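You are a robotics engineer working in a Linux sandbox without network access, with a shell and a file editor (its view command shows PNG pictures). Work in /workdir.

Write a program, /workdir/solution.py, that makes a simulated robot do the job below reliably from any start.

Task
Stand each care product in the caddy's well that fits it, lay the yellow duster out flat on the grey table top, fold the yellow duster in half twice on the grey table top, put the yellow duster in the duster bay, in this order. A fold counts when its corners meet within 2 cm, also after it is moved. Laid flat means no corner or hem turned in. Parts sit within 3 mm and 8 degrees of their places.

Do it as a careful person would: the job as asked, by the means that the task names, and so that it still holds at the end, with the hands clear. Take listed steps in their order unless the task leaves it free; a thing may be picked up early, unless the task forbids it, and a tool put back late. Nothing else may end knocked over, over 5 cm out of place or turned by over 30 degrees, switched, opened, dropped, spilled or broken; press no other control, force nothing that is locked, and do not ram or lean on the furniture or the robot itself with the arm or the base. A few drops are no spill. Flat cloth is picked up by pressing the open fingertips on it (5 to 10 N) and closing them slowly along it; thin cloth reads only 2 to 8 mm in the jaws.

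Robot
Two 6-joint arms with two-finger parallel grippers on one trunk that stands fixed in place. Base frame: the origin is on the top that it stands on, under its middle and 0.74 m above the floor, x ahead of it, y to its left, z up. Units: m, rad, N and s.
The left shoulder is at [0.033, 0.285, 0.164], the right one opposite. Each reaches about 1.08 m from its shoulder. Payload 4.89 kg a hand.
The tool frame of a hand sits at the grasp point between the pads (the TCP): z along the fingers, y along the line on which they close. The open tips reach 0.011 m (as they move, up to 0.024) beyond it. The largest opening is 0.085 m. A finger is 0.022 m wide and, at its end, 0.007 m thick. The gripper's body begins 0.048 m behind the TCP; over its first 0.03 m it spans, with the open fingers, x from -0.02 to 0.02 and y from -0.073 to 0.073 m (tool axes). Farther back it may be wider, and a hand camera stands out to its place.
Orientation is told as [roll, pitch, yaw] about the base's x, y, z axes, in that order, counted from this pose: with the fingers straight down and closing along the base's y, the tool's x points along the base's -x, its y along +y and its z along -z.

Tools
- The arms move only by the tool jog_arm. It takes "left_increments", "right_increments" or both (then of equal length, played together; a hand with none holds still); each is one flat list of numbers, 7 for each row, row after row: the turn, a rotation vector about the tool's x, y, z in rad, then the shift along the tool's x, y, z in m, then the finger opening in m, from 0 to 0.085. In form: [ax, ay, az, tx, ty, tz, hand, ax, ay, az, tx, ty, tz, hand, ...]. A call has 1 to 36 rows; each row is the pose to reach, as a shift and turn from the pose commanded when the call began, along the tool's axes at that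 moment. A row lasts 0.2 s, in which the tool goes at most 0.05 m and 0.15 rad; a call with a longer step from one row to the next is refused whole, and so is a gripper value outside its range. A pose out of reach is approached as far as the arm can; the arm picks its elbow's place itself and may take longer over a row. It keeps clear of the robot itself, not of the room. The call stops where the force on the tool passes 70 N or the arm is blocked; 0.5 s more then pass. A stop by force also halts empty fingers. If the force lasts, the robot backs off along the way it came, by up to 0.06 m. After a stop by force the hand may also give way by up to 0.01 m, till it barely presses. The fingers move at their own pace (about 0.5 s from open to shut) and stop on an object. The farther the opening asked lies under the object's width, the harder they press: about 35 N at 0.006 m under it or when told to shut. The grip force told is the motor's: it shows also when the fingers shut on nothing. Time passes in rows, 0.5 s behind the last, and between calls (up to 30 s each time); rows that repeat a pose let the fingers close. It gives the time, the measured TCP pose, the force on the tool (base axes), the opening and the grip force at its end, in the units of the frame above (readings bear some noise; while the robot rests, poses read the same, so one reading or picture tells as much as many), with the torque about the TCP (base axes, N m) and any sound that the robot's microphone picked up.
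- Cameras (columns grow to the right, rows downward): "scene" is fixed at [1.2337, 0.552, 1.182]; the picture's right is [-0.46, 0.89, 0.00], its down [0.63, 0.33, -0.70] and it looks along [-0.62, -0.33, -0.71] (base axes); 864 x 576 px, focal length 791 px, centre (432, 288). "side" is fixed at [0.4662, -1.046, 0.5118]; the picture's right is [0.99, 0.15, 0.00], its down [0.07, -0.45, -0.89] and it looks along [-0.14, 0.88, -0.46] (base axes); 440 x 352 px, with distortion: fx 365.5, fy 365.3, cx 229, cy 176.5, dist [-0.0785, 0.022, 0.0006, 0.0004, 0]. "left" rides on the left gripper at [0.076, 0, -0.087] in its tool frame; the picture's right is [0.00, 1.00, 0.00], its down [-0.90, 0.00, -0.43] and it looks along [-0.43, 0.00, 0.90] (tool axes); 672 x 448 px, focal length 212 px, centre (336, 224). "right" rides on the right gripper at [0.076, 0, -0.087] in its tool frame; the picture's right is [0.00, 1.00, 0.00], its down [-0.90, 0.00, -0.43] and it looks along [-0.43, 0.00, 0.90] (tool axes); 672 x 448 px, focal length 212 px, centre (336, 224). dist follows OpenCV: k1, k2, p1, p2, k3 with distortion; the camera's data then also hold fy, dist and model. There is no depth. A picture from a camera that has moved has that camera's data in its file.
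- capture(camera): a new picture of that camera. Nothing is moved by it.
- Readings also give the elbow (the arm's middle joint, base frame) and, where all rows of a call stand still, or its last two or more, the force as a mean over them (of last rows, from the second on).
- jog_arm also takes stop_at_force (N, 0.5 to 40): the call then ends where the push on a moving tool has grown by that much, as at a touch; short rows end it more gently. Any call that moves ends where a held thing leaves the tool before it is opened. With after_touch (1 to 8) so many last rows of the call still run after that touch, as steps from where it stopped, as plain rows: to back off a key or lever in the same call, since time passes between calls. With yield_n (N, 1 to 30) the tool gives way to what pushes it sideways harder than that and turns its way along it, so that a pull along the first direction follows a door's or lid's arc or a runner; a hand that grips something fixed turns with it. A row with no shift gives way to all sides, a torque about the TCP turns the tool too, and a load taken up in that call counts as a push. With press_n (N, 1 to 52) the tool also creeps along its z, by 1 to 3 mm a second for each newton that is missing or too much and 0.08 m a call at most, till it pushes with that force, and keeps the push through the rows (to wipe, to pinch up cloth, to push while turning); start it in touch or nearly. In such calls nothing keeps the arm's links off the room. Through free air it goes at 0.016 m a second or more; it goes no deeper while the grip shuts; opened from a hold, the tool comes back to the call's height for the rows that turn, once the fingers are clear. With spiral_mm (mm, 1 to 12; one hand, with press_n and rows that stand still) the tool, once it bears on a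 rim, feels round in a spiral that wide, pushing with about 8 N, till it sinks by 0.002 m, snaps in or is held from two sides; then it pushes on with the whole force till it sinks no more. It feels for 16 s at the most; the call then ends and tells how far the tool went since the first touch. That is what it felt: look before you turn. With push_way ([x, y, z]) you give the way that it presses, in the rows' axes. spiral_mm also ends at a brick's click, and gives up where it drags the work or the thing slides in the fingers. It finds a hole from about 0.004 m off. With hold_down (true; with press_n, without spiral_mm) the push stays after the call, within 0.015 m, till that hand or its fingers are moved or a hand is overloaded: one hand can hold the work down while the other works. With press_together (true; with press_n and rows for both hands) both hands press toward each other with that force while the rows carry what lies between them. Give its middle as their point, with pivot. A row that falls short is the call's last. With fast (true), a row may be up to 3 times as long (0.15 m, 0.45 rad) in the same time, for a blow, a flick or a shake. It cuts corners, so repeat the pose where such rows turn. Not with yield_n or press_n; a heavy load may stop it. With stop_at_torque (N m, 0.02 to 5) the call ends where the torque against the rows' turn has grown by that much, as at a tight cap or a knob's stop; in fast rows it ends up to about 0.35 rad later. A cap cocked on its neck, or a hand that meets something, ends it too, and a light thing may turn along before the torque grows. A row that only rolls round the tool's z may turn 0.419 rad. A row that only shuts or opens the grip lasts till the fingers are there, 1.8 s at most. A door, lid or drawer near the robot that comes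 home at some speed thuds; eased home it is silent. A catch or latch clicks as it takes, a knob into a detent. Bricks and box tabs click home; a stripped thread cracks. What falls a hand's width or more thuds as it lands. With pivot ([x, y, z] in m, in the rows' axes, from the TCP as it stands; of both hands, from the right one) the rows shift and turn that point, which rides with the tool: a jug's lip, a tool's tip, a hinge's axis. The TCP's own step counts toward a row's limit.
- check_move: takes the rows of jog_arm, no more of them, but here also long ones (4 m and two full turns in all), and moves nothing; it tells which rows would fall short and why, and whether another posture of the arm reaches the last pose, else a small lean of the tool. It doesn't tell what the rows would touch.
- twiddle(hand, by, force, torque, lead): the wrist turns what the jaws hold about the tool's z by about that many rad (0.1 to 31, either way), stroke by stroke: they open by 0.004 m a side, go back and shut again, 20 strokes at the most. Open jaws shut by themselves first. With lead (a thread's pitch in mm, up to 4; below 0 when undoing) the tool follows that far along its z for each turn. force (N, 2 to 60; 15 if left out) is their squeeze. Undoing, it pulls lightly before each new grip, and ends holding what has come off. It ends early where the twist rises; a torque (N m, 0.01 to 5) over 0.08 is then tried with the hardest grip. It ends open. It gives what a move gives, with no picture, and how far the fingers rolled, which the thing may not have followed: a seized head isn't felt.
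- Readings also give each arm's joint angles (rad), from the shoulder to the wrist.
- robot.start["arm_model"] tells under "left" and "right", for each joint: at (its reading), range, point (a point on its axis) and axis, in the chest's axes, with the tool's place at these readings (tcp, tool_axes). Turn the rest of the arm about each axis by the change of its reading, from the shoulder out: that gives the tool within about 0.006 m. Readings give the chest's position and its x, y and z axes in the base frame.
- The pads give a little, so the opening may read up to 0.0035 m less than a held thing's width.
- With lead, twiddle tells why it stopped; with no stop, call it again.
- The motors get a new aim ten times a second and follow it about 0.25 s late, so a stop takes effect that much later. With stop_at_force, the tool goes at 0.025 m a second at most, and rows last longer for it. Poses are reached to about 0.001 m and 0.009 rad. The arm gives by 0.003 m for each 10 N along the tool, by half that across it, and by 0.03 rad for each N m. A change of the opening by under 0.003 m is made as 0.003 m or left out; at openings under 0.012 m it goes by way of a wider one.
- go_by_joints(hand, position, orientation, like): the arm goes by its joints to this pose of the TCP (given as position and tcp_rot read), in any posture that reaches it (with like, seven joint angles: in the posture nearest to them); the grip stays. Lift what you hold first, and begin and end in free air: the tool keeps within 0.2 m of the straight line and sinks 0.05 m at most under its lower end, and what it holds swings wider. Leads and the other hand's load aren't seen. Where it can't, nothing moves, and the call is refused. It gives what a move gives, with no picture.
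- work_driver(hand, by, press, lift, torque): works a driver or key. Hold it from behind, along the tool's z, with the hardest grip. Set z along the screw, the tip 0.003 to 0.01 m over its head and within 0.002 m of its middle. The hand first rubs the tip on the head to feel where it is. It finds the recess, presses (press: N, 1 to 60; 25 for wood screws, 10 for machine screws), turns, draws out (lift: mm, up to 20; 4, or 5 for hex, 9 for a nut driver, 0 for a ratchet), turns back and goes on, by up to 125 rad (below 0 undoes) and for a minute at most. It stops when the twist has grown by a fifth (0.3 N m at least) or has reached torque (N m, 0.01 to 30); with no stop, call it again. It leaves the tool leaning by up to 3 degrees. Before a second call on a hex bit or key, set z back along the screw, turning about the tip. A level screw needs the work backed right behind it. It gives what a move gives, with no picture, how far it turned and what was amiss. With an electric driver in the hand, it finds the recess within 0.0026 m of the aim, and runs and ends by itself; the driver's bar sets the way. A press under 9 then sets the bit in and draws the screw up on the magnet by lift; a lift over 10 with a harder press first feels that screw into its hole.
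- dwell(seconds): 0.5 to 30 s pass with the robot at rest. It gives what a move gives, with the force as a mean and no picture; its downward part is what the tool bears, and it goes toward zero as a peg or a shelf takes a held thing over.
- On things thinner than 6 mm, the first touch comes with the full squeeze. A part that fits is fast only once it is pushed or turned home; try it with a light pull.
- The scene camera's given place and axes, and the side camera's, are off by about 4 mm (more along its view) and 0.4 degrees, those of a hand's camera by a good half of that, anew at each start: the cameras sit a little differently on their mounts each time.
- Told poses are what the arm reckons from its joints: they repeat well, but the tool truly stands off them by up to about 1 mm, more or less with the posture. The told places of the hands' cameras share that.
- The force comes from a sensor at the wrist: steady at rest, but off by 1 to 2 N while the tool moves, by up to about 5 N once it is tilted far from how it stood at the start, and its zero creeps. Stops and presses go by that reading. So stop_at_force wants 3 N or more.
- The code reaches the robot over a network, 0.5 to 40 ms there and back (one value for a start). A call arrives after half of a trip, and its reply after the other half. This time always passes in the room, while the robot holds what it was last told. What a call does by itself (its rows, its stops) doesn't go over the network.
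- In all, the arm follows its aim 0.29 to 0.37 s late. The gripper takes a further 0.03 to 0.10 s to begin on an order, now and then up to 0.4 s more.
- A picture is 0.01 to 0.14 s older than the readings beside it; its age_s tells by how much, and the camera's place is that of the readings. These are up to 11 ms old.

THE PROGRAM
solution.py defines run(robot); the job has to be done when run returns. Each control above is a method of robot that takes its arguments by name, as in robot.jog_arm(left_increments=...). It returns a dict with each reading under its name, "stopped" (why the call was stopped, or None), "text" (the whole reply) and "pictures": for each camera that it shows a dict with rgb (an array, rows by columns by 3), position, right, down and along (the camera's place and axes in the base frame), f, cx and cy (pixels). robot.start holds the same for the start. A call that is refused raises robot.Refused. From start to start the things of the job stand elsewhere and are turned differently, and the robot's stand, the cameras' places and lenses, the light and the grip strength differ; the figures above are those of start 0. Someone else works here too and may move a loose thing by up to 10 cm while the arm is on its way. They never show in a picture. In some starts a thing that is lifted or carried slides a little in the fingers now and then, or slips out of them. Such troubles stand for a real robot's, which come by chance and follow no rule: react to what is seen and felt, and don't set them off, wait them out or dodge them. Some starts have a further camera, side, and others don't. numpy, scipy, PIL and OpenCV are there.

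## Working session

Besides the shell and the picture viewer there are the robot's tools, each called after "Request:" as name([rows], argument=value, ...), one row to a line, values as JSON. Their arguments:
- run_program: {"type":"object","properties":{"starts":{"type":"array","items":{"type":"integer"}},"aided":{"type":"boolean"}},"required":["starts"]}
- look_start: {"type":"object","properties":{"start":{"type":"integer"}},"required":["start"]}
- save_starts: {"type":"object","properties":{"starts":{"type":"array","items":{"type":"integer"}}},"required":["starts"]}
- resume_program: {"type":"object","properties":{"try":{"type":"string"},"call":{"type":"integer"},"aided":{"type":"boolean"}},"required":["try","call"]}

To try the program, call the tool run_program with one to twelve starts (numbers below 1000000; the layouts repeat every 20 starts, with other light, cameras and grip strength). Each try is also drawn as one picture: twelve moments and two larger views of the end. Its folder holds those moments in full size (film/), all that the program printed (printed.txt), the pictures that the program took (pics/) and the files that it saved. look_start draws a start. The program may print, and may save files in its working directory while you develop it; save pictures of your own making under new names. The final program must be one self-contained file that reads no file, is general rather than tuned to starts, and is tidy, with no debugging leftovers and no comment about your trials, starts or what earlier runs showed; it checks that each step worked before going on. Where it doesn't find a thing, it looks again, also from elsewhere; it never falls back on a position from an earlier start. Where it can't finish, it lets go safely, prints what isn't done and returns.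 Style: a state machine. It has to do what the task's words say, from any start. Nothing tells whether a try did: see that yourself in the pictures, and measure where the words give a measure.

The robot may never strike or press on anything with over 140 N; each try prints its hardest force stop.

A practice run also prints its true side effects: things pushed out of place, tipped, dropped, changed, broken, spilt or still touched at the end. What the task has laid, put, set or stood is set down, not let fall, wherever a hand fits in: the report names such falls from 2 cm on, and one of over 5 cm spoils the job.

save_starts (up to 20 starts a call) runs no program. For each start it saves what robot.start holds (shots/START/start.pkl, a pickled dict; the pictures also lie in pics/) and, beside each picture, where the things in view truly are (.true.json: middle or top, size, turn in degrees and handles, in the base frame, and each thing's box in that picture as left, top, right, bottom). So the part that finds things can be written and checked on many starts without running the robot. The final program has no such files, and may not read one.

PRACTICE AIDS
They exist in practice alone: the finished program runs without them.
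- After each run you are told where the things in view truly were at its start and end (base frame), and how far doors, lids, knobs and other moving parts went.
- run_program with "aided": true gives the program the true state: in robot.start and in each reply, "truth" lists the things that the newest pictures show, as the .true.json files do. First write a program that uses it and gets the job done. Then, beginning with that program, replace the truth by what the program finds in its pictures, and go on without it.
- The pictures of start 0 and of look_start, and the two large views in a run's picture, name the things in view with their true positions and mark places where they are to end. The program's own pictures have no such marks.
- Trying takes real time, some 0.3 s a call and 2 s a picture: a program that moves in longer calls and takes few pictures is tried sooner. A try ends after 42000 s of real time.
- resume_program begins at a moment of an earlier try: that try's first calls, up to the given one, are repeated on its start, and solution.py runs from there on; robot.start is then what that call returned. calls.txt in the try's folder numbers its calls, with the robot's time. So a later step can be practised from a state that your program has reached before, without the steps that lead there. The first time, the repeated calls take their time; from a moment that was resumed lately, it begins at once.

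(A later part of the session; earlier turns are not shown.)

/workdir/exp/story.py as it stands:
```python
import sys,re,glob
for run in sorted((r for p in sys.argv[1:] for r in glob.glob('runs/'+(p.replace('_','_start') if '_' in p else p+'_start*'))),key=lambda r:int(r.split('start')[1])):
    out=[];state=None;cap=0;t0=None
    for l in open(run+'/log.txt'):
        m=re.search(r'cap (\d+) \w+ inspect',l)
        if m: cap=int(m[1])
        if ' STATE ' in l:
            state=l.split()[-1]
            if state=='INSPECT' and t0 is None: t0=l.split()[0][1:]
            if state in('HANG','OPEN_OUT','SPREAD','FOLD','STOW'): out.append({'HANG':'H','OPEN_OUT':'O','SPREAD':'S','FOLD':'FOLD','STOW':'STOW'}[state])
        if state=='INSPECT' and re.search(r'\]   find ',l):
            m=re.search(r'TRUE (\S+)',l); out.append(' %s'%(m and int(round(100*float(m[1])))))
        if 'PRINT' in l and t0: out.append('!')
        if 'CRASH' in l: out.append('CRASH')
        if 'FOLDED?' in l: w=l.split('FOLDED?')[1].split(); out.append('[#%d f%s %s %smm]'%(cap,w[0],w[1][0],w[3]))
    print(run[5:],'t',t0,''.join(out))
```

```bash
cd /workdir; cat src/00_head.py src/30_motion.py src/90_job.py exp/dev.py
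```

```text
"""Stand seven care products in their wells, then spread, fold and stow a duster.

The job is a state machine (class Job, at the end). Below it lie a model of the
two arms, a motion layer, and the picture analysis for caddy, products and cloth.

A pose is the array [x, y, z, yaw, pitch, roll] of a hand's grasp point in the
base frame. Its yaw is not wrapped: it stays within half a turn of the arm's
heading, so that a straight line between two poses never winds up the wrist.
"""
import itertools
import math
import time
from collections import Counter, deque
from dataclasses import dataclass, replace
from enum import Enum, auto
from functools import cached_property

import cv2
import numpy as np
from scipy import ndimage
from scipy.spatial.transform import Rotation

HANDS = ("left", "right")
OTHER = {"left": "right", "right": "left"}
UP = np.array([0.0, 0.0, 1.0])
OPEN = 0.085


class Trouble(Exception):
    """A step has not worked; the state machine decides how to go on."""


def norm(v):
    return np.linalg.norm(v, axis=-1)


def unit(v):
    v = np.asarray(v, float)
    return v / np.maximum(norm(v), 1e-9)[..., None]


def dot(a, b):
    return (a * b).sum(-1)


def wrap(angle, period=2 * math.pi):
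    return (angle + period / 2) % period - period / 2


def bearing(v):
    v = np.asarray(v)
    return np.arctan2(v[..., 1], v[..., 0])


def direction(angle):
    return np.stack([np.cos(angle), np.sin(angle)], -1)


def across(v):
    """The plane vector v turned left by a right angle."""
    return np.stack([-v[..., 1], v[..., 0]], -1)


def at_height(xy, z):
    xy = np.asarray(xy, float)[..., :2]
    return np.concatenate([xy, np.broadcast_to(z, xy.shape[:-1])[..., None]], -1)


# ---------------------------------------------------------------- moving

ROWS_PER_CALL, ROW_SHIFT, ROW_TURN = 36, 0.045, 0.135
OWN_MARGIN, ARMS_MARGIN = 0.012, 0.02
GIVE_PER_NEWTON = 0.0003
PARKING = {"left": make_pose([[0.50, 0.50, 0.40]]),
           "right": make_pose([[0.50, -0.50, 0.40], [0.53, -0.42, 0.40], [0.56, -0.34, 0.40], [0.58, -0.26, 0.40]])}


def row_count(a, b, step=ROW_SHIFT):
    turn = Rotation.from_matrix(tool_axes(a).T @ tool_axes(b)).magnitude()
    turn = max(turn, norm(b[3:] - a[3:]))
    return max(1, math.ceil(norm(b[:3] - a[:3]) / step - 1e-6), math.ceil(turn / ROW_TURN))


def traced(poses, step=ROW_SHIFT):
    """All rows along straight lines through these poses, the first included."""
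    lines = [np.linspace(a, b, row_count(a, b, step) + 1)[1:] for a, b in zip(poses, poses[1:])]
    return np.concatenate([np.asarray(poses[:1], float)] + lines)


class Hands:
    """Drives the two hands and keeps track of what they were told."""

    def __init__(self, robot):
        self.robot = robot
        self.arm = {hand: Arm(robot.start, hand) for hand in HANDS}
        self.reading = dict(robot.start)
        self.aim = {hand: self.pose(hand) for hand in HANDS}
        self.opening = {hand: min(self.width(hand), OPEN) for hand in HANDS}
        self.parked = {hand: PARKING[hand][0] for hand in HANDS}
        self.load = dict.fromkeys(HANDS)
        self.out_of_reach = []

    def pose(self, hand):
        roll, pitch, yaw = self.reading[f"{hand}_tcp_rot"]
        return self.arm[hand].unwound(make_pose(self.reading[f"{hand}_position"], yaw, pitch, roll))

    def width(self, hand):
        return self.reading[f"{hand}_width"]

    def body(self, hand, pose=None):
        return self.arm[hand].body(self.aim[hand] if pose is None else pose, self.opening[hand])

    def call(self, name, **arguments):
        try:
            reply = getattr(self.robot, name)(**arguments)
        except self.robot.Refused as refusal:
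            raise Trouble(f"{name} was refused: {refusal}") from refusal
        self.reading.update(reply)
        return reply

    def increments(self, hand, poses, openings):
        axes = tool_axes(self.aim[hand])
        turns = Rotation.from_matrix(axes.T @ tool_axes(poses)).as_rotvec()
        shifts = (poses[:, :3] - self.aim[hand][:3]) @ axes
        return np.column_stack([turns, shifts, np.clip(openings, 0, OPEN)]).ravel().tolist()

    def play(self, rows, openings=None, **options):
        """Play rows of poses for one hand or both; tells why they stopped, or None."""
        count = len(next(iter(rows.values())))
        openings = {hand: np.broadcast_to((openings or {}).get(hand, self.opening[hand]), count)
                    for hand in rows}
        for first in range(0, count, ROWS_PER_CALL):
            part = slice(first, first + ROWS_PER_CALL)
            lists = {f"{hand}_increments": self.increments(hand, np.asarray(poses[part]), openings[hand][part])
                     for hand, poses in rows.items()}
            stopped = self.call("jog_arm", **lists, **options)["stopped"]
            for hand, poses in rows.items():
                self.aim[hand], self.opening[hand] = np.array(poses[part][-1]), float(openings[hand][part][-1])
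                self.follow(hand, 0.0 if stopped or "press_n" in options else 0.006)
                push = options.get("press_n", 0.0) * tool_axes(self.aim[hand]) @ options.get("push_way", UP)
                self.aim[hand][:3] += GIVE_PER_NEWTON * push
            if stopped:
                return stopped
        return None

    def follow(self, hand, tolerance):
        """Take the aim from the readings where the rows no longer tell it."""
        pose = self.pose(hand)
        if norm(pose[3:] - self.aim[hand][3:]) > 0.03:
            self.aim[hand] = pose
        elif norm(pose[:3] - self.aim[hand][:3]) >= tolerance:
            self.aim[hand][:3] = pose[:3]

    def move(self, paths, step=ROW_SHIFT, openings=None, **options):
        """Go through lists of poses, the hands in step; tells why it stopped, or None."""
        paths = {hand: [self.aim[hand], *np.reshape(path, (-1, 6))] for hand, path in paths.items()}
        rows = {hand: [] for hand in paths}
        for leg in range(1, max(map(len, paths.values()))):
            ends = {hand: (path[min(leg, len(path)) - 1], path[min(leg, len(path) - 1)])
                    for hand, path in paths.items()}
            count = max(row_count(a, b, step) for a, b in ends.values())
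            for hand, (a, b) in ends.items():
                rows[hand] += list(np.linspace(a, b, count + 1)[1:])
        return self.play(rows, openings, **options)

    def go(self, paths, step=ROW_SHIFT, openings=None):
        """A move through free air, which has to arrive."""
        stopped = self.move(paths, step, openings)
        if stopped:
            raise Trouble(stopped)
        for hand, path in paths.items():
            goal = np.reshape(path, (-1, 6))[-1]
            if norm(self.pose(hand)[:3] - goal[:3]) > 0.012 or norm(self.pose(hand)[3:] - goal[3:]) > 0.06:
                self.out_of_reach.append((hand, goal))
                raise Trouble(f"the {hand} hand fell short")

    def grip(self, openings):
        return self.play({hand: [self.aim[hand]] for hand in openings}, openings)

    def rise(self, height):
        """Draw each hand that is lower straight up to this height."""
        for hand in HANDS:
            if self.aim[hand][2] < height - 0.005:
                self.move({hand: moved(self.aim[hand], z=height)})

    def reachable(self, hand, poses):
        """Which poses are not like one that this hand has fallen short of."""
        fine = np.ones(poses.shape[:-1], bool)
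        for goal in (goal for tried, goal in self.out_of_reach if tried == hand):
            off = poses - goal
            fine &= (norm(off[..., :3]) > 0.04) | (np.abs(off[..., 3]) > 0.45) | (norm(off[..., 4:]) > 0.12)
        return fine

    def gap(self, hand, poses, opening, things, other=None):
        """The room that each pose leaves; below zero it must not be used."""
        body = self.arm[hand].body(poses, opening)
        balls = whole(body)
        gaps = [own_gap(body) - OWN_MARGIN, room_gap(balls, things),
                ball_gap(balls, whole(self.body(OTHER[hand], other))) - ARMS_MARGIN]
        if self.load[hand] is not None:
            gaps.append(room_gap(carried(self.load[hand], poses), things))
        return np.minimum.reduce(gaps)

    def route(self, hand, goal, things, lowest=0.0):
        """The shortest of a few simple ways to a pose that keeps clear, or None."""
        start, ways = self.aim[hand], [[goal]]
        for z in (0.0, 0.16, 0.22, 0.32, 0.42):
            z = max(z, start[2], goal[2], lowest)
            first, last = moved(start, z=z), moved(goal, z=z)
            ways.append([first, last, goal])
            for x, share in itertools.product((0.36, 0.48), (0.15, 0.5, 0.85)):
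                via = first + share * (last - first)
                via[0] = max(via[0], x)
                ways += [[via, goal], [first, via, last, goal]]
        ends = self.gap(hand, np.array([start, goal]), self.opening[hand], things)
        for way in sorted(ways, key=lambda way: len(traced([start] + way))):
            poses = traced([start] + way, 0.02)
            travelled = np.minimum(norm(poses[:, :2] - start[:2]), norm(poses[:, :2] - goal[:2]))
            needed = np.minimum(0.012, min(ends[0], max(ends[1], 0.0)) - 0.001 + 0.3 * travelled)
            if poses[travelled > 0.001, 2].min(initial=1.0) >= lowest - 1e-6:
                if (self.gap(hand, poses, self.opening[hand], things) >= needed).all():
                    return way
        return None

    def travel(self, hand, goal, things, opening=None, lowest=0.0):
        goal = self.arm[hand].unwound(goal)
        way = self.route(hand, goal, things, lowest)
        if way is None:
            self.out_of_reach.append((hand, goal))
            raise Trouble(f"no clear way for the {hand} hand")
        self.go({hand: way}, openings=None if opening is None else {hand: opening})

    def choose_parking(self, things):
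        for hand, poses in PARKING.items():
            gaps = room_gap(whole(self.body(hand, poses)), things)
            self.parked[hand] = poses[np.argmax(np.minimum(gaps, 0.015))]

    def arrange(self, goals, things, openings=None, lowest=0.0):
        """Bring the hands to these poses and park a hand that has none: together if that is clear, else in turn."""
        goals = {hand: self.arm[hand].unwound(goals.get(hand, self.parked[hand])) for hand in HANDS}
        openings = {hand: (openings or {}).get(hand, OPEN) for hand in HANDS}
        count = max(row_count(self.aim[hand], goals[hand], 0.02) for hand in HANDS)
        lines = {hand: np.linspace(self.aim[hand], goals[hand], count + 1) for hand in HANDS}
        gaps = [self.gap(hand, lines[hand], max(openings[hand], self.opening[hand]), things, lines[OTHER[hand]])
                for hand in HANDS]
        if np.min(gaps) > 0.008 and min(line[:, 2].min() for line in lines.values()) >= lowest:
            self.go(goals, openings=openings)
            return
        waiting = [hand for hand in HANDS if norm(self.aim[hand] - goals[hand]) > 0.005]
        if len(waiting) == 2 and all(self.route(hand, goals[hand], things, lowest) is None for hand in HANDS):
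            for hand in sorted(HANDS, key=lambda hand: self.route(hand, self.parked[hand], things, lowest) is None):
                self.travel(hand, self.parked[hand], things, lowest=lowest)
        waiting.sort(key=lambda hand: (self.route(hand, goals[hand], things, lowest) is None, -goals[hand][2]))
        for hand in waiting:
            self.travel(hand, goals[hand], things, openings[hand], lowest)
        if any(abs(openings[hand] - self.opening[hand]) > 0.002 for hand in HANDS):
            self.grip(openings)


# ---------------------------------------------------------------- the job


class State(Enum):
    SURVEY = auto()
    SEARCH = auto()
    CHOOSE = auto()
    PICK = auto()
    CARRY = auto()
    INSERT = auto()
    SET_DOWN = auto()
    CHECK_WELLS = auto()
    RECOVER_PRODUCT = auto()
    INSPECT = auto()
    HANG = auto()
    OPEN_OUT = auto()
    SPREAD = auto()
    FOLD = auto()
    STOW = auto()
    RECOVER_DUSTER = auto()
    FINISH = auto()


class Job:
    """Runs the states; each one checks its own step and names the next."""

    VISITS = {State.SURVEY: 3, State.INSPECT: 45, State.RECOVER_PRODUCT: 25, State.RECOVER_DUSTER: 20}

    def __init__(self, robot):
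        self.hands = Hands(robot)
        self.scene = Scene(self.hands)
        products = self.products = ProductSteps(self.hands, self.scene)
        duster = self.duster = DusterSteps(self.hands, self.scene)
        self.product_steps = {
            State.SURVEY: products.survey, State.SEARCH: products.search, State.CHOOSE: products.choose,
            State.PICK: products.pick, State.CARRY: products.carry, State.INSERT: products.insert,
            State.SET_DOWN: products.set_down, State.CHECK_WELLS: products.check_wells,
            State.RECOVER_PRODUCT: products.recover}
        self.duster_steps = {
            State.INSPECT: duster.inspect, State.HANG: duster.hang, State.OPEN_OUT: duster.open_out,
            State.SPREAD: duster.spread, State.FOLD: duster.fold, State.STOW: duster.stow,
            State.RECOVER_DUSTER: duster.recover}

    def step(self, state):
        try:
            return {**self.product_steps, **self.duster_steps}[state]()
        except Trouble as trouble:
            print(f"{state.name.lower()}: {trouble}")
            return State.RECOVER_PRODUCT if state in self.product_steps else State.RECOVER_DUSTER

    def run(self):
        state, visits = State.SURVEY, Counter()
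        while state is not State.FINISH and visits[state] < self.VISITS.get(state, 80):
            visits[state] += 1
            state = self.step(state)
        self.finish()

    def finish(self):
        """Leave the hands empty and clear, and say what is not done."""
        hands, scene = self.hands, self.scene
        try:
            if self.products.grip:
                self.products.release_crooked(self.products.transfer.hand)
                hands.load = dict.fromkeys(HANDS)
            self.duster.recover()
            hands.arrange({}, scene.things())
        except Trouble as trouble:
            print(f"finish: {trouble}")
        undone = [f"the {kind.name} is not in its well" for kind in KINDS if kind not in scene.seated]
        if not self.duster.stowed:
            undone.append("the duster is not " + ("in its bay" if self.duster.folds == 2 else "folded and in its bay"))
        print("Not done: " + "; ".join(undone) if undone else "Done.")


def run(robot):
    Job(robot).run()


# ======== development wrapper
import pickle, os, re, traceback
LOGF=open('log.txt','a'); TRUTH={}; D=dict(n=0,state='start',tag='',t=0.0,calls=0)
START=int((re.findall(r'start(\d+)',os.getcwd()) or [0])[-1])
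def fmt(x):
    if isinstance(x,(np.ndarray,float,np.floating)): return str(np.round(x,4).tolist())
    if isinstance(x,Product): return '%s@%s y%.2f t%.2f'%(x.kind.name,fmt(x.origin),x.yaw,x.tilt)
    if isinstance(x,Kind): return x.name
    if isinstance(x,(list,tuple)): return '['+', '.join(map(fmt,x))+']'
    return str(x)
def log(*a): LOGF.write('[%.1f c%d] '%(D['t'],D['calls'])+' '.join(map(fmt,a))+'\n'); LOGF.flush()
def print(*a): log('PRINT',*a); __import__('builtins').print(*a)
NAMES={'beeswax tin':'beeswax tin','paint pot':'touch-up paint pot','filler stick':'wax filler stick','scratch pen':'scratch pen','glue bottle':'glue bottle','oil bottle':'oak oil bottle','wax brush':'wax brush'}
_call=Hands.call
def call(H,name,**a):
    r=_call(H,name,**a); D['t']=H.reading['time']; D['calls']+=1
    for t in r.get('truth') or []: TRUTH[t['name']]=t
    if name=='capture':
        cam=a['camera']; p=dict(r['pictures'][cam]); D['n']+=1; tag=(D['state']+('_'+D['tag'] if D['tag'] else '')).replace(' ','_')
        arms=joined(*(whole(H.arm[h].body(H.pose(h),min(max(H.width(h),0),OPEN))) for h in HANDS))
        p.update(cam=cam,tag=tag,truth=dict(TRUTH),poses={h:H.pose(h) for h in HANDS},widths={h:H.width(h) for h in HANDS},time=D['t'],arms=arms,mount=JOB.scene.mounts.get(cam),marks=None)
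        p['png']=cv2.imencode('.png',p.pop('rgb')[:,:,::-1])[1]
        pickle.dump(p,open('cap_%03d_%s.pkl'%(D['n'],tag),'wb')); log('  cap',D['n'],cam,tag)
    elif name=='jog_arm':
        hs=[h for h in HANDS if h+'_increments' in a]; o={k:v for k,v in a.items() if 'increments' not in k}
        log('  jog',len(a[hs[0]+'_increments'])//7,o or '',r['stopped'] or '',*[x for h in hs for x in (h[0],H.pose(h),'w',float(H.width(h)),'F',np.round(H.reading[h+'_wrist_force'],1))])
    return r
Hands.call=call
def snap(cam,tag):
    D['tag']=tag; JOB.hands.call('capture',camera=cam); D['tag']=''
def traced_fn(owner,name,show):
    f=getattr(owner,name) if owner else globals()[name]
    def g(*a,**k):
        t=time.process_time(); r=f(*a,**k); s=show(r,*a)
        if s is not None: log(' ',name,'%.1fs'%(time.process_time()-t),*s)
        return r
    setattr(owner,name,g) if owner else globals().__setitem__(name,g)
def truth_of(kind):
    t=TRUTH.get(NAMES[kind.name]); return t and (t['centre'],t['foot_top_z'],t['tilt'])
traced_fn(Scene,'note',lambda r,s,p:(p,'true',truth_of(p.kind)))
traced_fn(Scene,'forget',lambda r,s,k:None)
traced_fn(Scene,'find',lambda r,s,*a:(a[1:],'missing',s.missing))
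traced_fn(Scene,'refit_caddy',lambda r,s,*a:(r,s.caddy.origin,s.caddy.yaw))
traced_fn(None,'calibrate',lambda r,*a:(r[0].origin,r[1]*1000,r[2]))
traced_fn(None,'find_table',lambda r,*a:(r,))
traced_fn(None,'fit_held',lambda r,*a:(r[0],r[1],'true',truth_of(r[1].kind)))
traced_fn(None,'plan_transfer',lambda r,*a:(a[1].kind,r and (r.cost,r.hand,r.lean,r.pick,r.place)))
traced_fn(ProductSteps,'locate',lambda r,s,p,*a:(p,'->',r))
traced_fn(Scene,'review',lambda r,s,*a:('missing',s.missing) if s.missing else None)
traced_fn(None,'best_plan',lambda r,*a:(r and [(h,p.place,p.inward,p.lean,q[2],q[-1]) for h,(p,q) in r.items()],))
traced_fn(DusterSteps,'changed',lambda r,*a:(float(r),))
traced_fn(DusterSteps,'draw_taut',lambda r,s:(list(r.values()),) if len(r)>1 else None)
traced_fn(DusterSteps,'lies_flat',lambda r,*a:(r,))
def show_outline(o,*a):
    d=TRUTH.get('yellow duster',{})
    if not o: return (None,)
    c=np.array(d.get('own_corners',np.zeros((4,3))))
    return ('area %.3f cut %.2f'%(o.area/SIDE**2,o.cut),'sides',(o.sides*1000).round(),'dent',round(o.dent*1000),'corners',[(k.place.round(3),round(math.degrees(k.angle))) for k in o.corners],'TRUE',d.get('lies_open'),d.get('top_z'),c,'pairs',(np.sort(norm(c[:,None]-c)[np.triu_indices(4,1)])*1000).round())
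traced_fn(DusterSteps,'find',show_outline)
traced_fn(DusterSteps,'next_to_unfold',lambda r,s,*a:(r.name,[float(h[0]) for h in s.hems()[:3]]))
_fw=DusterSteps.folded_well
def folded_well(s,o):
    r=_fw(s,o); c=np.array(TRUTH['yellow duster']['own_corners']); d=np.sort(norm(c[:,None]-c)[np.triu_indices(4,1)]); gap=d[1] if s.folds==1 else d[-1]
    log('FOLDED?',s.folds,r,'gap',round(gap*1000),(c-c.mean(0))*1000); return gap<.03
if os.path.exists('/workdir/exp/TRUST_TRUTH'): DusterSteps.folded_well=folded_well
_step=Job.step
def step(job,state):
    D['state']=state.name.lower(); log('STATE',state.name)
    try: return _step(job,state)
    except Exception:
        log('CRASH',traceback.format_exc()); D['crashes']=D.get('crashes',0)+1
        if D['crashes']>3: return State.FINISH
        return State.RECOVER_PRODUCT if state in job.product_steps else State.RECOVER_DUSTER
Job.step=step
_lay=DusterSteps.lay; _withdraw=DusterSteps.withdraw
def lay(s,lacking):
    if D['state'] in ('fold','stow'): snap('scene','hanging')
    _lay(s,lacking)
    if D['state'] in ('fold','stow'):
        for h in s.plan: snap(h,'laid')
def withdraw(s):
    hs=list(s.plan); r=_withdraw(s)
    return r
DusterSteps.lay=lay; DusterSteps.withdraw=withdraw
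def run(robot):
    global JOB
    for t in robot.start.get('truth') or []: TRUTH[t['name']]=t
    JOB=Job(robot); JOB.run(); D['state']='end'; snap('scene','')
```

```bash
cd /workdir; cat src/60_scene.py src/40_pictures.py; cat exp/res.py; cat caps.py corners.py seq.py
```

```text
# ---------------------------------------------------------------- what is known of the table

SURE, DOUBTFUL, GONE = 0.32, 0.22, 0.12
CALM = 0.25


class Scene:
    """Takes the pictures and keeps track of table, caddy and products."""

    def __init__(self, hands):
        self.hands = hands
        self.mounts = {hand: np.zeros(6) for hand in HANDS}
        self.recent = deque(maxlen=8)
        self.table = self.caddy = None
        self.loose, self.last_seen = {}, {}
        self.seated, self.given_up, self.mistaken = [], [], []

    def products(self, without=None):
        seats = [self.caddy.seat(kind) for kind in self.seated]
        return [product for product in seats + list(self.loose.values()) if product.kind != without]

    def things(self, without=None):
        return [self.caddy] + self.products(without) if self.caddy else []

    @property
    def missing(self):
        return [kind for kind in KINDS if kind not in (*self.loose, *self.seated, *self.given_up)]

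    def note(self, product):
        kind = product.kind
        self.forget(kind)
        self.last_seen[kind] = product.middle
        if product.upright and norm(product.origin - self.caddy.seat(kind).origin) < 0.0045:
            self.seated.append(kind)
        else:
            self.loose[kind] = product

    def forget(self, kind):
        self.loose.pop(kind, None)
        self.seated = [other for other in self.seated if other != kind]

    def see(self, hand):
        """A picture from a hand's camera, once the arm has come to rest."""
        hands = self.hands
        time.sleep(CALM)
        shot = hands.call("capture", camera=hand)["pictures"][hand]
        arms = [hands.arm[arm].body(hands.pose(arm), np.clip(hands.width(arm), 0, OPEN)) for arm in HANDS]
        self.recent.append(Picture(shot, joined(*map(whole, arms)), self.mounts[hand]))
        return self.recent[-1]

    def look_at(self, target, distance, choice=0):
        """Look down on a point with whichever hand can; choice picks another side to look from."""
        hands, things = self.hands, self.things()
        for hand in sorted(HANDS, key=lambda hand: abs(target[1] - 0.08 - hands.arm[hand].foot[1])):
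            poses = view_poses(hands, hand, target, distance, things)
            if choice:
                poses = poses[np.abs(poses[:, 4]) > 0.1]
            if len(poses):
                hands.arrange({hand: poses[3 * choice % len(poses)]}, things)
                return self.see(hand)
        raise Trouble("no pose to look from")

    def calibrate(self, hand):
        """Look at the caddy from several sides, which tells how the hand's camera is mounted."""
        hands, things = self.hands, self.things()
        poses = view_poses(hands, hand, self.caddy.to_base(BLOCK_TOP * UP), 0.19, things)
        pictures = []
        while len(poses) and len(pictures) < 3:
            pose, poses = poses[0], poses[np.abs(wrap(poses[:, 3] - poses[0, 3])) > 1.2]
            poses = poses[np.argsort(np.abs(poses[:, 4]) + 0.2 * np.abs(poses[:, 3] - pose[3]))]
            try:
                hands.arrange({hand: pose}, things, lowest=0.09)
            except Trouble:
                continue
            pictures.append(self.see(hand))
        if len(pictures) > 1:
            caddy, mount, met = calibrate(pictures, self.caddy)
            if met > 0.65:
                self.caddy, self.mounts[hand] = caddy, mount

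    def refit_caddy(self, picture, held=()):
        """Fit the caddy to a picture, and search for it if it has been moved; tells whether it showed."""
        caddy, met = fit_caddy([picture], self.caddy, self.products() + list(held))
        if met < 0.55:
            caddy, met = find_caddy([picture], held)
            caddy, met = fit_caddy([picture], caddy, [*map(caddy.seat, self.seated), *held])
        if met >= 0.55:
            self.caddy = caddy
        return met >= 0.55

    def places(self, pictures):
        """Points of the table and the caddy that a product could rest on, as far as they are in view."""
        places = spread_out(*(np.arange(low + 0.01, high, 0.005) for low, high in self.table.T))
        places = places[np.any([picture.sees(picture.project(places)) & (norm(places - picture.place) < 0.6)
                                for picture in pictures], 0)]
        on_block = self.caddy.distance(at_height(places, 0.02)) < 0
        places[:, 2] = np.where(on_block, BLOCK_TOP, np.where(self.caddy.footprint(places) < 0, BAY_FLOOR, 0))
        return places

    def find(self, pictures, tilt=0.0, rise=0.0, slack=0.0):
        """Look in these pictures for the missing products, resting with this tilt."""
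        if not self.missing:
            return
        places, found = self.places(pictures) + rise * UP, []
        wells = np.array([self.caddy.seat(kind).origin for kind in KINDS])
        for kind in self.missing:
            for score, product in sightings(pictures, kind, np.vstack([places, wells]), tilt, self.products(), slack):
                mistakes = sum(old.kind == kind and norm(old.middle - product.middle) < 0.02 for old in self.mistaken)
                found.append((score - 0.06 * mistakes, product))
        for score, product in sorted(found, key=lambda pair: -pair[0]):
            vacant = all(other.distance(product.middle) > 0.004 for other in self.products())
            if score > SURE + 0.04 * slack and vacant and product.kind in self.missing:
                self.note(product)

    def review(self, picture):
        """Check the products that a picture shows plainly, and forget those that are no longer there."""
        for product in self.products():
            others = self.products(product.kind)
            if product.upright and in_plain_view(picture, product, others):
                score, fitted = rated([picture], product, others)
                if score < (GONE if product.kind in self.seated else DOUBTFUL):
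                    self.forget(product.kind)
                elif product.kind in self.loose and norm(fitted.origin - product.origin) > 0.005:
                    self.note(fitted)

    def bare(self, spot, radius):
        """Whether the newest picture of a spot on the table shows no cloth there."""
        points = spot + at_height(radius * np.array([0.5, 1.0])[:, None, None] * direction(np.arange(12) * math.pi / 6), 0.0)
        for picture in reversed(self.recent):
            pixels = picture.project(points)
            if picture.sees(pixels).all():
                return (yellowness(sampled(picture.colour, pixels)) < 0.25).all()
        return False

    def free_spots(self, product):
        """Places on the table to stand a product for a while, the handiest first."""
        spots = spread_out(np.arange(0.24, self.table[1, 0] - 0.08, 0.04), np.arange(-0.42, 0.2, 0.04))
        room = room_gap((spots[:, None] + 0.02 * UP, np.array([product.kind.radius])), self.things(product.kind))
        costs = (norm(spots[:, :2] - (0.36, -0.12)) + 0.5 * norm(spots[:, :2] - product.middle[:2])
                 + 5 * np.maximum(0.08 - room, 0))
        if product.upright and product.origin[2] < 0.003:
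            costs[norm(spots - product.origin) < 0.06] = np.inf
        order = [i for i in np.argsort(costs) if room[i] > 0.03 and np.isfinite(costs[i])]
        bare = (spots[i] for i in order if self.bare(spots[i], product.kind.radius + 0.015))
        return [Product(product.kind, spot) for spot in itertools.islice(bare, 8)]


# ---------------------------------------------------------------- pictures


def sampled(image, pixels):
    """The image's values at these pixels, interpolated; zero outside it."""
    flat = np.float32(pixels).reshape(-1, 2)
    padded = np.resize(flat, (max(1, -(-len(flat) // 1024)), 1024, 2))
    values = cv2.remap(image, padded, None, cv2.INTER_LINEAR).reshape(-1, *image.shape[2:])
    return values[:len(flat)].reshape(pixels.shape[:-1] + image.shape[2:])


def blurred(image, sigma):
    return cv2.GaussianBlur(image, (0, 0), sigma)


class Picture:
    """A hand camera's picture, with the table's grey as its white and the arms masked."""

    def __init__(self, shot, arms, mount=np.zeros(6)):
        self.shot = shot
        self.focal, self.centre = shot["f"], np.array([shot["cx"], shot["cy"]]) - 0.5
        self.remount(mount)
        rgb = np.asarray(shot["rgb"], np.float32) + 2
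        size = rgb.shape[1::-1]
        pixels = np.stack(np.meshgrid(*(np.arange(1.5, n, 4) for n in size)), -1)
        ranges = self.free_ranges(self.rays(pixels), arms)
        self.nearness = cv2.resize(1 / ranges, size)
        self.free = np.float32(self.nearness < 0.25)
        self.colour = rgb / self.table_grey(rgb[2::4, 2::4], self.on_plane(pixels, 0.0), np.isinf(ranges))

    def remount(self, mount):
        """Set the camera's place and axes, corrected by a turn and a shift in its own frame."""
        told = np.array([self.shot[key] for key in ("right", "down", "along")])
        self.axes = Rotation.from_rotvec(mount[:3]).as_matrix() @ told
        self.place = self.shot["position"] + mount[3:] @ told

    def free_ranges(self, rays, balls):
        """How far each ray goes before it meets one of the balls."""
        centres, radii = balls[0] - self.place, balls[1]
        ahead = (dot(centres, centres) - radii ** 2 > 0.02 ** 2) & (centres @ self.axes[2] > 0)
        centres, radii = np.float32(centres[ahead]), np.float32(radii[ahead])
        met = np.float32(rays) @ centres.T > np.sqrt(dot(centres, centres) - radii ** 2)
        return np.where(met, norm(centres) - radii, np.inf).min(-1, initial=np.inf)

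    @staticmethod
    def table_grey(rgb, places, free):
        dull = rgb.min(-1) > 0.68 * rgb.max(-1)
        near = (np.abs(places[..., 0] - 0.28) < 0.25) & (np.abs(places[..., 1]) < 0.55)
        samples = rgb[free & dull & near & (rgb.mean(-1) > 60)]
        return np.median(samples if len(samples) > 200 else rgb[free], 0)

    def project(self, points):
        local = (points - self.place) @ self.axes.T
        return self.centre + self.focal * local[..., :2] / np.maximum(local[..., 2:], 1e-3)

    def rays(self, pixels):
        return unit(at_height((pixels - self.centre) / self.focal, 1.0) @ self.axes)

    def on_plane(self, pixels, z):
        rays = self.rays(pixels)
        return self.place + rays * ((self.place[2] - z) / np.maximum(-rays[..., 2:], 1e-3))

    def sees(self, pixels):
        return sampled(self.free, pixels) > 0.99

    def shows(self, points):
        """Which points lie in the picture with no arm in front of them."""
        pixels = self.project(points)
        inside = ((pixels > 0) & (pixels < np.subtract(self.free.shape[::-1], 1))).all(-1)
        return inside & (sampled(self.nearness, pixels) * norm(points - self.place) < 0.9)

    @cached_property
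    def tints(self):
        """log(red / green), log(blue / green) and log(green) for each pixel."""
        red, green, blue = np.moveaxis(np.log(blurred(self.colour, 0.7) + 0.02), -1, 0)
        return np.dstack([red - green, blue - green, green])

    @cached_property
    def slopes(self):
        """How fast brightness and colour change across and down the picture, in shade as in light."""
        smooth = blurred(self.colour, 0.7)
        level = blurred(self.colour, 2.0) + 0.08
        slopes = []
        for order in ((1, 0), (0, 1)):
            slope = cv2.Scharr(smooth, cv2.CV_32F, *order) / (32 * level)
            grey = slope.mean(-1, keepdims=True)
            slopes.append(grey + 2.0 * (slope - grey))
        return slopes

    @cached_property
    def grain(self):
        """The edges as a field: twice their direction, with a length of one where they are clear."""
        x, y = self.slopes
        field = np.dstack([dot(y, y) - dot(x, x), -2 * dot(x, y)])
        return blurred(field / (dot(x, x) + dot(y, y) + 0.004)[..., None], 0.8)


def yellowness(colour):
    """Near 0 for the table, up to 0.3 for oak, over 0.4 for the duster."""
    return 1 - colour[..., 2] / np.maximum(colour[..., :2].min(-1), 0.05)


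# resume harness: SRC names the run that tells caddy, table and mounts
import glob
class Wrapped:
    def __init__(s,robot):
        s.r=robot; s.Refused=robot.Refused; s.start=dict(robot.start)
        o=pickle.load(open('/workdir/shots/%d/start.pkl'%(START%20),'rb'))
        for key in o:
            if key not in s.start: s.start[key]=o[key]
    def __getattr__(s,n): return getattr(s.r,n)
def restore(robot,src,folds=0,crease=None,expected=None):
    global JOB
    JOB=Job(Wrapped(robot)); sc=JOB.scene; L=open('/workdir/runs/%s/log.txt'%src).read().splitlines()
    t=[l for l in L if ' find_table ' in l][-1]; sc.table=np.array(eval(t[t.index('[['):]))
    t=[l for l in L if 'refit_caddy' in l][-1].split('s ',1)[1].split(' ',1)[1]; sc.caddy=Caddy(np.array(eval(t[:t.index(']')+1])),float(t.split()[-1]))
    for f in sorted(glob.glob('/workdir/runs/%s/cap_*.pkl'%src))[20:60]:
        c=pickle.load(open(f,'rb'))
        if c['cam'] in HANDS: sc.mounts[c['cam']]=c['mount']
    sc.seated=list(KINDS); d=JOB.duster; d.folds=folds; d.crease=None if crease is None else np.array(crease,float); d.expected=expected
    D['t']=JOB.hands.reading['time']; log('RESTORED',sc.caddy.origin,sc.caddy.yaw,sc.table,sc.mounts)
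    return JOB
def go_on(state,until=99):
    for _ in range(until):
        if state is State.FINISH: break
        state=JOB.step(state)
    return state
def side(tag):
    for cam in ('scene','side'):
        try: snap(cam,tag)
        except Trouble: D['tag']=''
"""caps.py cols scale run:a-b ... : captures with true duster corners"""
import sys,glob,tools,cv2,numpy as np,pickle
ims=[];lab=[]
for spec in sys.argv[3:]:
    run,rng=spec.split(':'); ns=[n for r in rng.split(',') for n in range(int(r.split('-')[0]),int(r.split('-')[-1])+1)]
    for n in ns:
      for f in glob.glob('runs/%s/cap_%03d_*.pkl'%(run.replace('_','_start'),n)):
        c=pickle.load(open(f,'rb')); im=cv2.imdecode(c['png'],1)[:,:,::-1].copy(); d=c['truth'].get('yellow duster'); s=float(sys.argv[2])
        if c['cam']=='scene': m=tools.proj(c,np.add(d['centre'],(0,0,.02))); k=1.15
        elif 'inspect' in c['tag']: m=tools.proj(c,d['centre']); k=1.0
        else: m=np.array([336,215]); k=.8
        k*=s; W,H=int(300*s),int(230*s); A=np.array([[k,0,W/2-k*m[0]],[0,k,H/2-k*m[1]]]); im=cv2.warpAffine(im,A,(W,H),flags=cv2.INTER_CUBIC)
        for i,p in enumerate(d['own_corners']):
            if (np.array(p)-c['position'])@c['along']>0.01:
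                u=(A@np.r_[tools.proj(c,p),1]).round().astype(int); cv2.circle(im,tuple(u),2,(0,0,255),-1); cv2.putText(im,str(i),tuple(u+3),0,.45,(0,0,255),1)
        ims.append(im); lab.append('%s#%d %s %s'%(run[4:],n,c['tag'],c['cam'][0]))
tools.grid(ims,int(sys.argv[1]),'v/g.png',lab,1)
import sys,glob,pickle,numpy as np
for spec in sys.argv[1:]:
  run,*r=spec.split(':'); lo,hi=map(int,r[0].split('-')) if r else (0,999); last=None
  for f in sorted(glob.glob('runs/%s/cap_*.pkl'%run.replace('_','_start'))):
    n=int(f.split('cap_')[1][:3])
    if not lo<=n<=hi: continue
    c=pickle.load(open(f,'rb')); k=np.array(c['truth']['yellow duster']['own_corners'])*1000
    if c['tag']==last: continue
    last=c['tag']; d=np.linalg.norm(k[:,None]-k,axis=-1)
    print(run,n,c['tag'],k.mean(0).round().astype(int),(k-k.mean(0)).round().astype(int).tolist(),'max',d.max().round(),'top',c['truth']['yellow duster']['top_z'])
"""seq.py run starts first n res: the duster before each action, with the pinches that followed"""
import sys,glob,tools,cv2,numpy as np,re
def actions(run):
    A=[]; last=None; state=None
    for l in open(run+'/log.txt'):
        m=re.search(r'cap (\d+) \w+ inspect',l)
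        if m: last=int(m[1])
        if ' STATE ' in l: state=l.split()[-1]
        if state=='INSPECT' and re.search(r'\]   find ',l): A.append(dict(cap=last,line=l,pinch=[],state='',var='',note=''))
        if not A: continue
        if ' STATE ' in l and state not in('INSPECT','RECOVER_DUSTER') and not A[-1]['state']: A[-1]['state']=state
        if 'VARIANT' in l: A[-1]['var']=l.split('VARIANT')[1].split()[0]
        if 'PRINT' in l: A[-1]['note']='!'
        if 'best_plan' in l and 'None' not in l: A[-1]['pinch']=eval(l.split('s ',1)[1].replace('left','"l"').replace('right','"r"'))
    return A
if __name__=='__main__':
  pre=sys.argv[1]; starts=sys.argv[2].split(','); first=int(sys.argv[3]); n=int(sys.argv[4]); res=float(sys.argv[5]); cols=int(sys.argv[6]) if len(sys.argv)>6 else n
  ims=[];lab=[]
  for s in starts:
    run=f'runs/{pre}_start{s}'; A=actions(run); A=A[first:][:n]; cs={int(c['file'].split('cap_')[1][:3]):c for c in tools.caps(run,'inspect')}
    for a in A:
        c=cs[a['cap']]; d=c['truth']['yellow duster']; m=np.array(d['centre']); x0,y0=m[0]-.215,m[1]-.25
        T=tools.rect(c,x0,x0+.43,y0,y0+.50,.002,res).copy(); U=lambda p:tuple(np.array([(p[1]-y0)/res,(p[0]-x0)/res]).round().astype(int))
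        for i,p in enumerate(d['own_corners']): cv2.circle(T,U(p),2,(0,0,255),-1); cv2.putText(T,str(i),tuple(np.add(U(p),3)),0,.4,(0,0,255),1)
        for h,p,w,*_ in a['pinch']: cv2.line(T,U(p),U(np.subtract(p,np.multiply(w,.05))),(255,0,0),2)
        ims.append(T); lab.append('%s#%d %.2f %s%s%s'%(s,a['cap'],d['lies_open'],a['state'][:2],a['var'],a['note']))
    for _ in range(n-len(A)): ims.append(np.zeros((9,9,3),'u1')); lab.append('')
  tools.grid(ims,cols,'v/g.png',lab,1)
```

```bash
cd /workdir; python3 exp/story.py 016; grep -h "FOLDED" runs/016_start{3,6,10,4,16,9,13,14,7,8,2}/log.txt | cut -c1-220
```

```text
016_start2 t 230.6  28H 54O 53S 93S! 89S 90S 91S 94S 90S! 82S 89S 97H! 20H! 25S! 25S! 25S! 25H 37O 40S 49S 95S 90S! 88S! 75H 45O 50S 96S 97S 99S 100FOLD 53[#108 f1 T 18mm]FOLD 26[#113 f2 T 38mm]!H 45O 44S 45S 56H 34O 34S 45S 49H 38O 52S 89S 89S 93S!
016_start3 t 212.9  30H 32O 45S 79S 97FOLD 52[#60 f1 T 12mm]FOLD 32[#65 f2 F 173mm]!H 43O 51S 52S 69S 98S 99FOLD 51[#82 f1 T 10mm]FOLD 27[#87 f2 T 18mm]STOW 26[#91 f2 T 13mm]!
016_start4 t 203.2  28H 32O 46S 96S 91S 94S 89S 98S 96S 98S 94S 98H 33O 36S 57S 79S 85S 98S 95S 100FOLD 50[#90 f1 T 11mm]FOLD 27[#95 f2 T 22mm]STOW 26[#99 f2 T 21mm]!
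016_start6 t 215.7  33H 55O! 60S 92S! 92H 50O! 46S 50S 76S 90S 99S 97S 98S 95S 87S 80H 43O 54S 76S 90S 100S! 100H! 18H 41O 40S 67S 73S 73S 74H 45O! 47S 79S! 93S 89S! 94S 98FOLD 51[#126 f1 T 7mm]FOLD 26[#131 f2 T 14mm]STOW 26[#135 f2 T 15mm]!
016_start7 t 209.9  30H 38O 51S 74S 97S 94S 96S 100S 96S 100S 100FOLD 50[#71 f1 T 7mm]FOLD 33[#76 f2 F 129mm]!H 48O 37S 52S 52H 48O 32S 35S 62S 94S 93S 90S 96S 91S 93S 96H 38O 51S 62S 94S 98S 88S 96S 95S 99FOLD 50[#130 f1 T 12mm]FOLD 30[#135 f2 F 110mm]!H 30S 61S 86S 96S 92S 96S!
016_start8 t 218.2  32H 45O 46S 81S 97S 96S 99S 100FOLD 50[#68 f1 T 9mm]FOLD 27[#73 f2 F 38mm]!H 23S! 23S! 23S! 23H 24S 34S 50S 96S! 84H 37O! 35H 33O 39S 77S 95S 91S 92S 95S 92S 99FOLD 51[#115 f1 T 12mm]FOLD 34[#120 f2 F 187mm]!H 30O 53S 81S 96S 96S 98S! 53H 48O 50S 85S 87S 92S! 76H!
016_start9 t 205.8  28H 40O 61S 96S 96S 95S 97S 97S 96S 94S 97S 96H 42O 48S 97S 93S 98S 98S 98S 93S 99FOLD 51[#92 f1 T 16mm]FOLD 27[#97 f2 T 21mm]STOW 27[#101 f2 T 27mm]STOW! 27[#102 f2 T 27mm]STOW! 27[#103 f2 T 27mm]STOW! 27[#104 f2 T 27mm]STOW! 27[#105 f2 T 27mm]STOW! 27[#106 f2 T 27mm]STOW! 27[#107 f2 T 27mm]STOW! 27[#108 f2 T 27mm]STOW! 27[#109 f2 T 27mm]STOW! 27[#110 f2 T 27mm]STOW! 27[#111 f2 T 27mm]STOW! 27[#112 f2 T 27mm]STOW! 27[#113 f2 T 27mm]STOW! 27[#114 f2 T 27mm]STOW! 27[#115 f2 T 27mm]STOW! 27[#116 f2 T 27mm]STOW! 27[#117 f2 T 27mm]STOW! 27[#118 f2 T 27mm]STOW! 27[#119 f2 T 27mm]STOW! 27[#120 f2 T 27mm]STOW! 27[#121 f2 T 27mm]STOW!!
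016_start10 t 317.7  30H 64O 60S 90S 88S 97S 97S 100FOLD 52[#88 f1 T 6mm]FOLD 27[#93 f2 T 20mm]STOW 27[#97 f2 T 14mm]!
016_start11 t 270.5  32H 47O! 49S! 52H 50O 50S! 93S! 85S! 93S! 83H 67O 59S! 73S! 64S 89S 85S! 94S 97S! 83S 95S 98H 70O 61S! 87S! 76S 92S 97S! 84S! 89S 95S 92S 98H 32O 35S 79S 96S 89S 98S 99S 91S! 83H 42O 42S 93S 99FOLD!
016_start13 t 270.9  30H 30O 44S 90S 95S 96S 95S 98FOLD 51[#75 f1 T 19mm]FOLD 26[#80 f2 T 32mm]!H 29S! 29S! 29S! 29H 40O 41S 57S 89S 97S 91S 100S 99S 98S 98S 97H 42O 63S 97S 99S 94S 99S! 86H 50O! 48S 73S 84S! 77H 42O 42S 86S 91S 93S 94S 89S 93S!
016_start14 t 205.4  27H 36O 65S 84S 99FOLD 50[#60 f1 T 7mm]FOLD 27[#65 f2 T 27mm]STOW 28[#69 f2 T 40mm]!H 25S! 25S! 25S! 25H 24H 25H 35O 34S 94S! 86S 93S 93S 92S 94S 82S 93S 89H! 46O 41S 75S 98S 92S 93S 88S 95S 94S 95S! 85H 60O! 61S 86S! 86S 96S 89S 94S 93S!
016_start16 t 273.1  32H 54O 59S 95S 100S 86S 96S 89S 98S 92S 100FOLD 52[#83 f1 T 7mm]FOLD 28[#88 f2 F 27mm]STOW 27[#92 f2 F 26mm]!
[364.0 c193] FOLDED? 1 True gap 12 [[4.25, -166.5, -1.25], [-3.75, -158.5, 1.75], [-0.75, 166.5, -0.25], [0.25, 158.5, -0.25]]
[393.3 c207] FOLDED? 2 False gap 173 [[28.25, -46.25, -1.0], [-65.75, 1.75, 2.0], [-64.75, 2.75, 0.0], [102.25, 41.75, -1.0]]
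[585.9 c296] FOLDED? 1 True gap 10 [[5.75, 167.75, -0.5], [-6.25, -160.25, 1.5], [0.75, -167.25, 1.5], [-0.25, 159.75, -2.5]]
[618.6 c310] FOLDED? 2 True gap 18 [[-3.25, 8.25, -3.5], [-3.25, 5.25, 2.5], [3.75, -7.75, 2.5], [2.75, -5.75, -1.5]]
[638.8 c322] FOLDED? 2 True gap 13 [[-5.75, 3.25, -5.75], [1.25, 3.25, 3.25], [3.25, -2.75, 2.25], [1.25, -3.75, 0.25]]
[1227.2 c589] FOLDED? 1 True gap 7 [[0.5, -162.75, -1.5], [1.5, 160.25, -1.5], [-0.5, 162.25, 4.5], [-1.5, -159.75, -1.5]]
[1255.5 c602] FOLDED? 2 True gap 14 [[-1.5, -2.75, 2.75], [0.5, -2.75, 0.75], [-1.5, 6.25, -7.25], [2.5, -0.75, 3.75]]
[1279.3 c614] FOLDED? 2 True gap 15 [[-2.0, -2.0, 2.75], [2.0, -1.0, 0.75], [-5.0, 2.0, -7.25], [5.0, 1.0, 3.75]]
[536.5 c297] FOLDED? 1 True gap 6 [[-0.25, 165.25, -0.25], [1.75, 162.25, -1.25], [0.75, -165.75, -1.25], [-2.25, -161.75, 2.75]]
[575.9 c311] FOLDED? 2 True gap 20 [[-6.25, 10.5, -2.75], [5.75, -5.5, -1.75], [-0.25, -4.5, 0.25], [0.75, -0.5, 4.25]]
[595.0 c323] FOLDED? 2 True gap 14 [[-5.0, 7.75, -2.75], [4.0, -3.25, -1.75], [0.0, -4.25, 0.25], [1.0, -0.25, 4.25]]
[761.5 c376] FOLDED? 1 True gap 11 [[-3.0, 162.0, -2.5], [1.0, -161.0, 7.5], [-1.0, -165.0, -2.5], [3.0, 164.0, -2.5]]
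[788.6 c390] FOLDED? 2 True gap 22 [[-4.5, 8.5, -4.25], [4.5, -6.5, 9.75], [1.5, -10.5, -4.25], [-1.5, 8.5, -1.25]]
[810.7 c402] FOLDED? 2 True gap 21 [[-3.5, 3.75, -4.75], [2.5, 5.75, 8.25], [2.5, -12.25, -1.75], [-1.5, 2.75, -1.75]]
[570.1 c306] FOLDED? 1 True gap 7 [[-1.0, -165.0, 1.25], [0.0, 161.0, 0.25], [2.0, 162.0, -0.75], [-1.0, -158.0, -0.75]]
[604.9 c320] FOLDED? 2 False gap 27 [[-7.25, 2.75, 3.25], [-4.25, 13.75, 1.25], [4.75, -6.25, -2.75], [6.75, -10.25, -1.75]]
[624.5 c332] FOLDED? 2 False gap 26 [[-11.5, 9.5, -1.75], [-0.5, 3.5, 0.25], [4.5, -5.5, 0.25], [7.5, -7.5, 1.25]]
[780.3 c385] FOLDED? 1 True gap 16 [[-1.5, -164.25, -5.25], [5.5, -158.25, 7.75], [-1.5, 162.75, 2.75], [-2.5, 159.75, -5.25]]
[816.6 c399] FOLDED? 2 True gap 21 [[1.0, -7.5, 0.25], [5.0, 5.5, 9.25], [-7.0, 8.5, -7.75], [1.0, -6.5, -1.75]]
[838.2 c411] FOLDED? 2 True gap 27 [[0.75, -5.5, -1.5], [11.75, 7.5, 9.5], [-10.25, 4.5, -6.5], [-2.25, -6.5, -1.5]]
[839.8 c413] FOLDED? 2 True gap 27 [[0.75, -5.5, -1.5], [11.75, 7.5, 9.5], [-10.25, 4.5, -6.5], [-2.25, -6.5, -1.5]]
[841.3 c415] FOLDED? 2 True gap 27 [[0.75, -5.5, -1.5], [11.75, 7.5, 9.5], [-10.25, 4.5, -6.5], [-2.25, -6.5, -1.5]]
[842.8 c417] FOLDED? 2 True gap 27 [[0.75, -5.5, -1.5], [11.75, 7.5, 9.5], [-10.25, 4.5, -6.5], [-2.25, -6.5, -1.5]]
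[844.5 c419] FOLDED? 2 True gap 27 [[0.75, -5.5, -1.5], [11.75, 7.5, 9.5], [-10.25, 4.5, -6.5], [-2.25, -6.5, -1.5]]
[846.2 c421] FOLDED? 2 True gap 27 [[0.75, -5.5, -1.5], [11.75, 7.5, 9.5], [-10.25, 4.5, -6.5], [-2.25, -6.5, -1.5]]
[847.8 c423] FOLDED? 2 True gap 27 [[0.75, -5.5, -1.5], [11.75, 7.5, 9.5], [-10.25, 4.5, -6.5], [-2.25, -6.5, -1.5]]
[849.5 c425] FOLDED? 2 True gap 27 [[0.75, -5.5, -1.5], [11.75, 7.5, 9.5], [-10.25, 4.5, -6.5], [-2.25, -6.5, -1.5]]
[851.1 c427] FOLDED? 2 True gap 27 [[0.75, -5.5, -1.5], [11.75, 7.5, 9.5], [-10.25, 4.5, -6.5], [-2.25, -6.5, -1.5]]
[852.8 c429] FOLDED? 2 True gap 27 [[0.75, -5.5, -1.5], [11.75, 7.5, 9.5], [-10.25, 4.5, -6.5], [-2.25, -6.5, -1.5]]
[854.5 c431] FOLDED? 2 True gap 27 [[0.75, -5.5, -1.5], [11.75, 7.5, 9.5], [-10.25, 4.5, -6.5], [-2.25, -6.5, -1.5]]
[856.1 c433] FOLDED? 2 True gap 27 [[0.75, -5.5, -1.5], [11.75, 7.5, 9.5], [-10.25, 4.5, -6.5], [-2.25, -6.5, -1.5]]
[857.8 c435] FOLDED? 2 True gap 27 [[0.75, -5.5, -1.5], [11.75, 7.5, 9.5], [-10.25, 4.5, -6.5], [-2.25, -6.5, -1.5]]
[859.5 c437] FOLDED? 2 True gap 27 [[0.75, -5.5, -1.5], [11.75, 7.5, 9.5], [-10.25, 4.5, -6.5], [-2.25, -6.5, -1.5]]
[861.1 c439] FOLDED? 2 True gap 27 [[0.75, -5.5, -1.5], [11.75, 7.5, 9.5], [-10.25, 4.5, -6.5], [-2.25, -6.5, -1.5]]
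[862.8 c441] FOLDED? 2 True gap 27 [[0.75, -5.5, -1.5], [11.75, 7.5, 9.5], [-10.25, 4.5, -6.5], [-2.25, -6.5, -1.5]]
[864.5 c443] FOLDED? 2 True gap 27 [[0.75, -5.5, -1.5], [11.75, 7.5, 9.5], [-10.25, 4.5, -6.5], [-2.25, -6.5, -1.5]]
[866.1 c445] FOLDED? 2 True gap 27 [[0.75, -5.5, -1.5], [11.75, 7.5, 9.5], [-10.25, 4.5, -6.5], [-2.25, -6.5, -1.5]]
[867.8 c447] FOLDED? 2 True gap 27 [[0.75, -5.5, -1.5], [11.75, 7.5, 9.5], [-10.25, 4.5, -6.5], [-2.25, -6.5, -1.5]]
[869.5 c449] FOLDED? 2 True gap 27 [[0.75, -5.5, -1.5], [11.75, 7.5, 9.5], [-10.25, 4.5, -6.5], [-2.25, -6.5, -1.5]]
[871.2 c451] FOLDED? 2 True gap 27 [[0.75, -5.5, -1.5], [11.75, 7.5, 9.5], [-10.25, 4.5, -6.5], [-2.25, -6.5, -1.5]]
[496.1 c258] FOLDED? 1 True gap 19 [[-1.5, 167.5, -3.75], [-1.5, -159.5, -3.75], [-0.5, -162.5, -1.75], [3.5, 154.5, 9.25]]
[524.7 c272] FOLDED? 2 True gap 32 [[-1.25, -4.75, -1.0], [-2.25, -9.75, -1.0], [-7.25, -4.75, 4.0], [10.75, 19.25, -2.0]]
[350.4 c192] FOLDED? 1 True gap 7 [[1.5, 162.25, -0.5], [0.5, -158.75, -0.5], [-0.5, -165.75, -0.5], [-1.5, 162.25, 1.5]]
[384.6 c206] FOLDED? 2 True gap 27 [[10.5, -12.25, -1.5], [3.5, -4.25, 1.5], [-8.5, 6.75, 1.5], [-5.5, 9.75, -1.5]]
[405.0 c218] FOLDED? 2 True gap 40 [[9.75, -12.25, 9.75], [5.75, -7.25, 4.75], [-11.25, 17.75, -7.25], [-4.25, 1.75, -7.25]]
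[503.7 c265] FOLDED? 1 True gap 7 [[3.25, -165.25, -1.0], [-1.75, -162.25, 2.0], [0.25, 165.75, 0.0], [-1.75, 161.75, -1.0]]
[534.8 c279] FOLDED? 2 False gap 129 [[41.25, -49.25, -0.25], [-48.75, 8.75, 0.75], [-60.75, 14.75, -0.25], [68.25, 25.75, -0.25]]
[1214.7 c594] FOLDED? 1 True gap 12 [[-1.5, 165.5, -3.0], [2.5, 159.5, 7.0], [-0.5, -161.5, -1.0], [-0.5, -163.5, -3.0]]
[1249.8 c608] FOLDED? 2 False gap 110 [[34.25, -29.75, -1.25], [-42.75, 43.25, -1.25], [-30.75, 17.25, 3.75], [39.25, -30.75, -1.25]]
[445.8 c236] FOLDED? 1 True gap 9 [[4.5, -166.75, -0.75], [0.5, -158.75, 1.25], [-2.5, 165.25, 0.25], [-2.5, 160.25, -0.75]]
[480.0 c250] FOLDED? 2 False gap 38 [[2.75, -10.5, -1.0], [5.75, -5.5, 2.0], [-14.25, 23.5, 1.0], [5.75, -7.5, -2.0]]
[968.9 c476] FOLDED? 1 True gap 12 [[5.25, -165.5, 4.5], [1.25, 159.5, -2.5], [-8.75, 165.5, -4.5], [2.25, -159.5, 2.5]]
[1004.9 c490] FOLDED? 2 False gap 187 [[-77.0, 9.0, 0.25], [-61.0, 29.0, 1.25], [39.0, 15.0, -5.75], [99.0, -53.0, 4.25]]
[951.6 c462] FOLDED? 1 True gap 18 [[6.5, 166.25, -3.5], [-2.5, 157.25, -2.5], [-1.5, -167.75, -3.5], [-2.5, -155.75, 9.5]]
[987.5 c476] FOLDED? 2 True gap 38 [[-4.75, 18.25, -3.5], [18.25, -11.75, -3.5], [-4.75, -13.75, -3.5], [-8.75, 7.25, 10.5]]
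```

```bash
cd /workdir; python3 caps.py 6 1.0 016_3:56-67 016_13:72-83 
```

```text
(no output)
```

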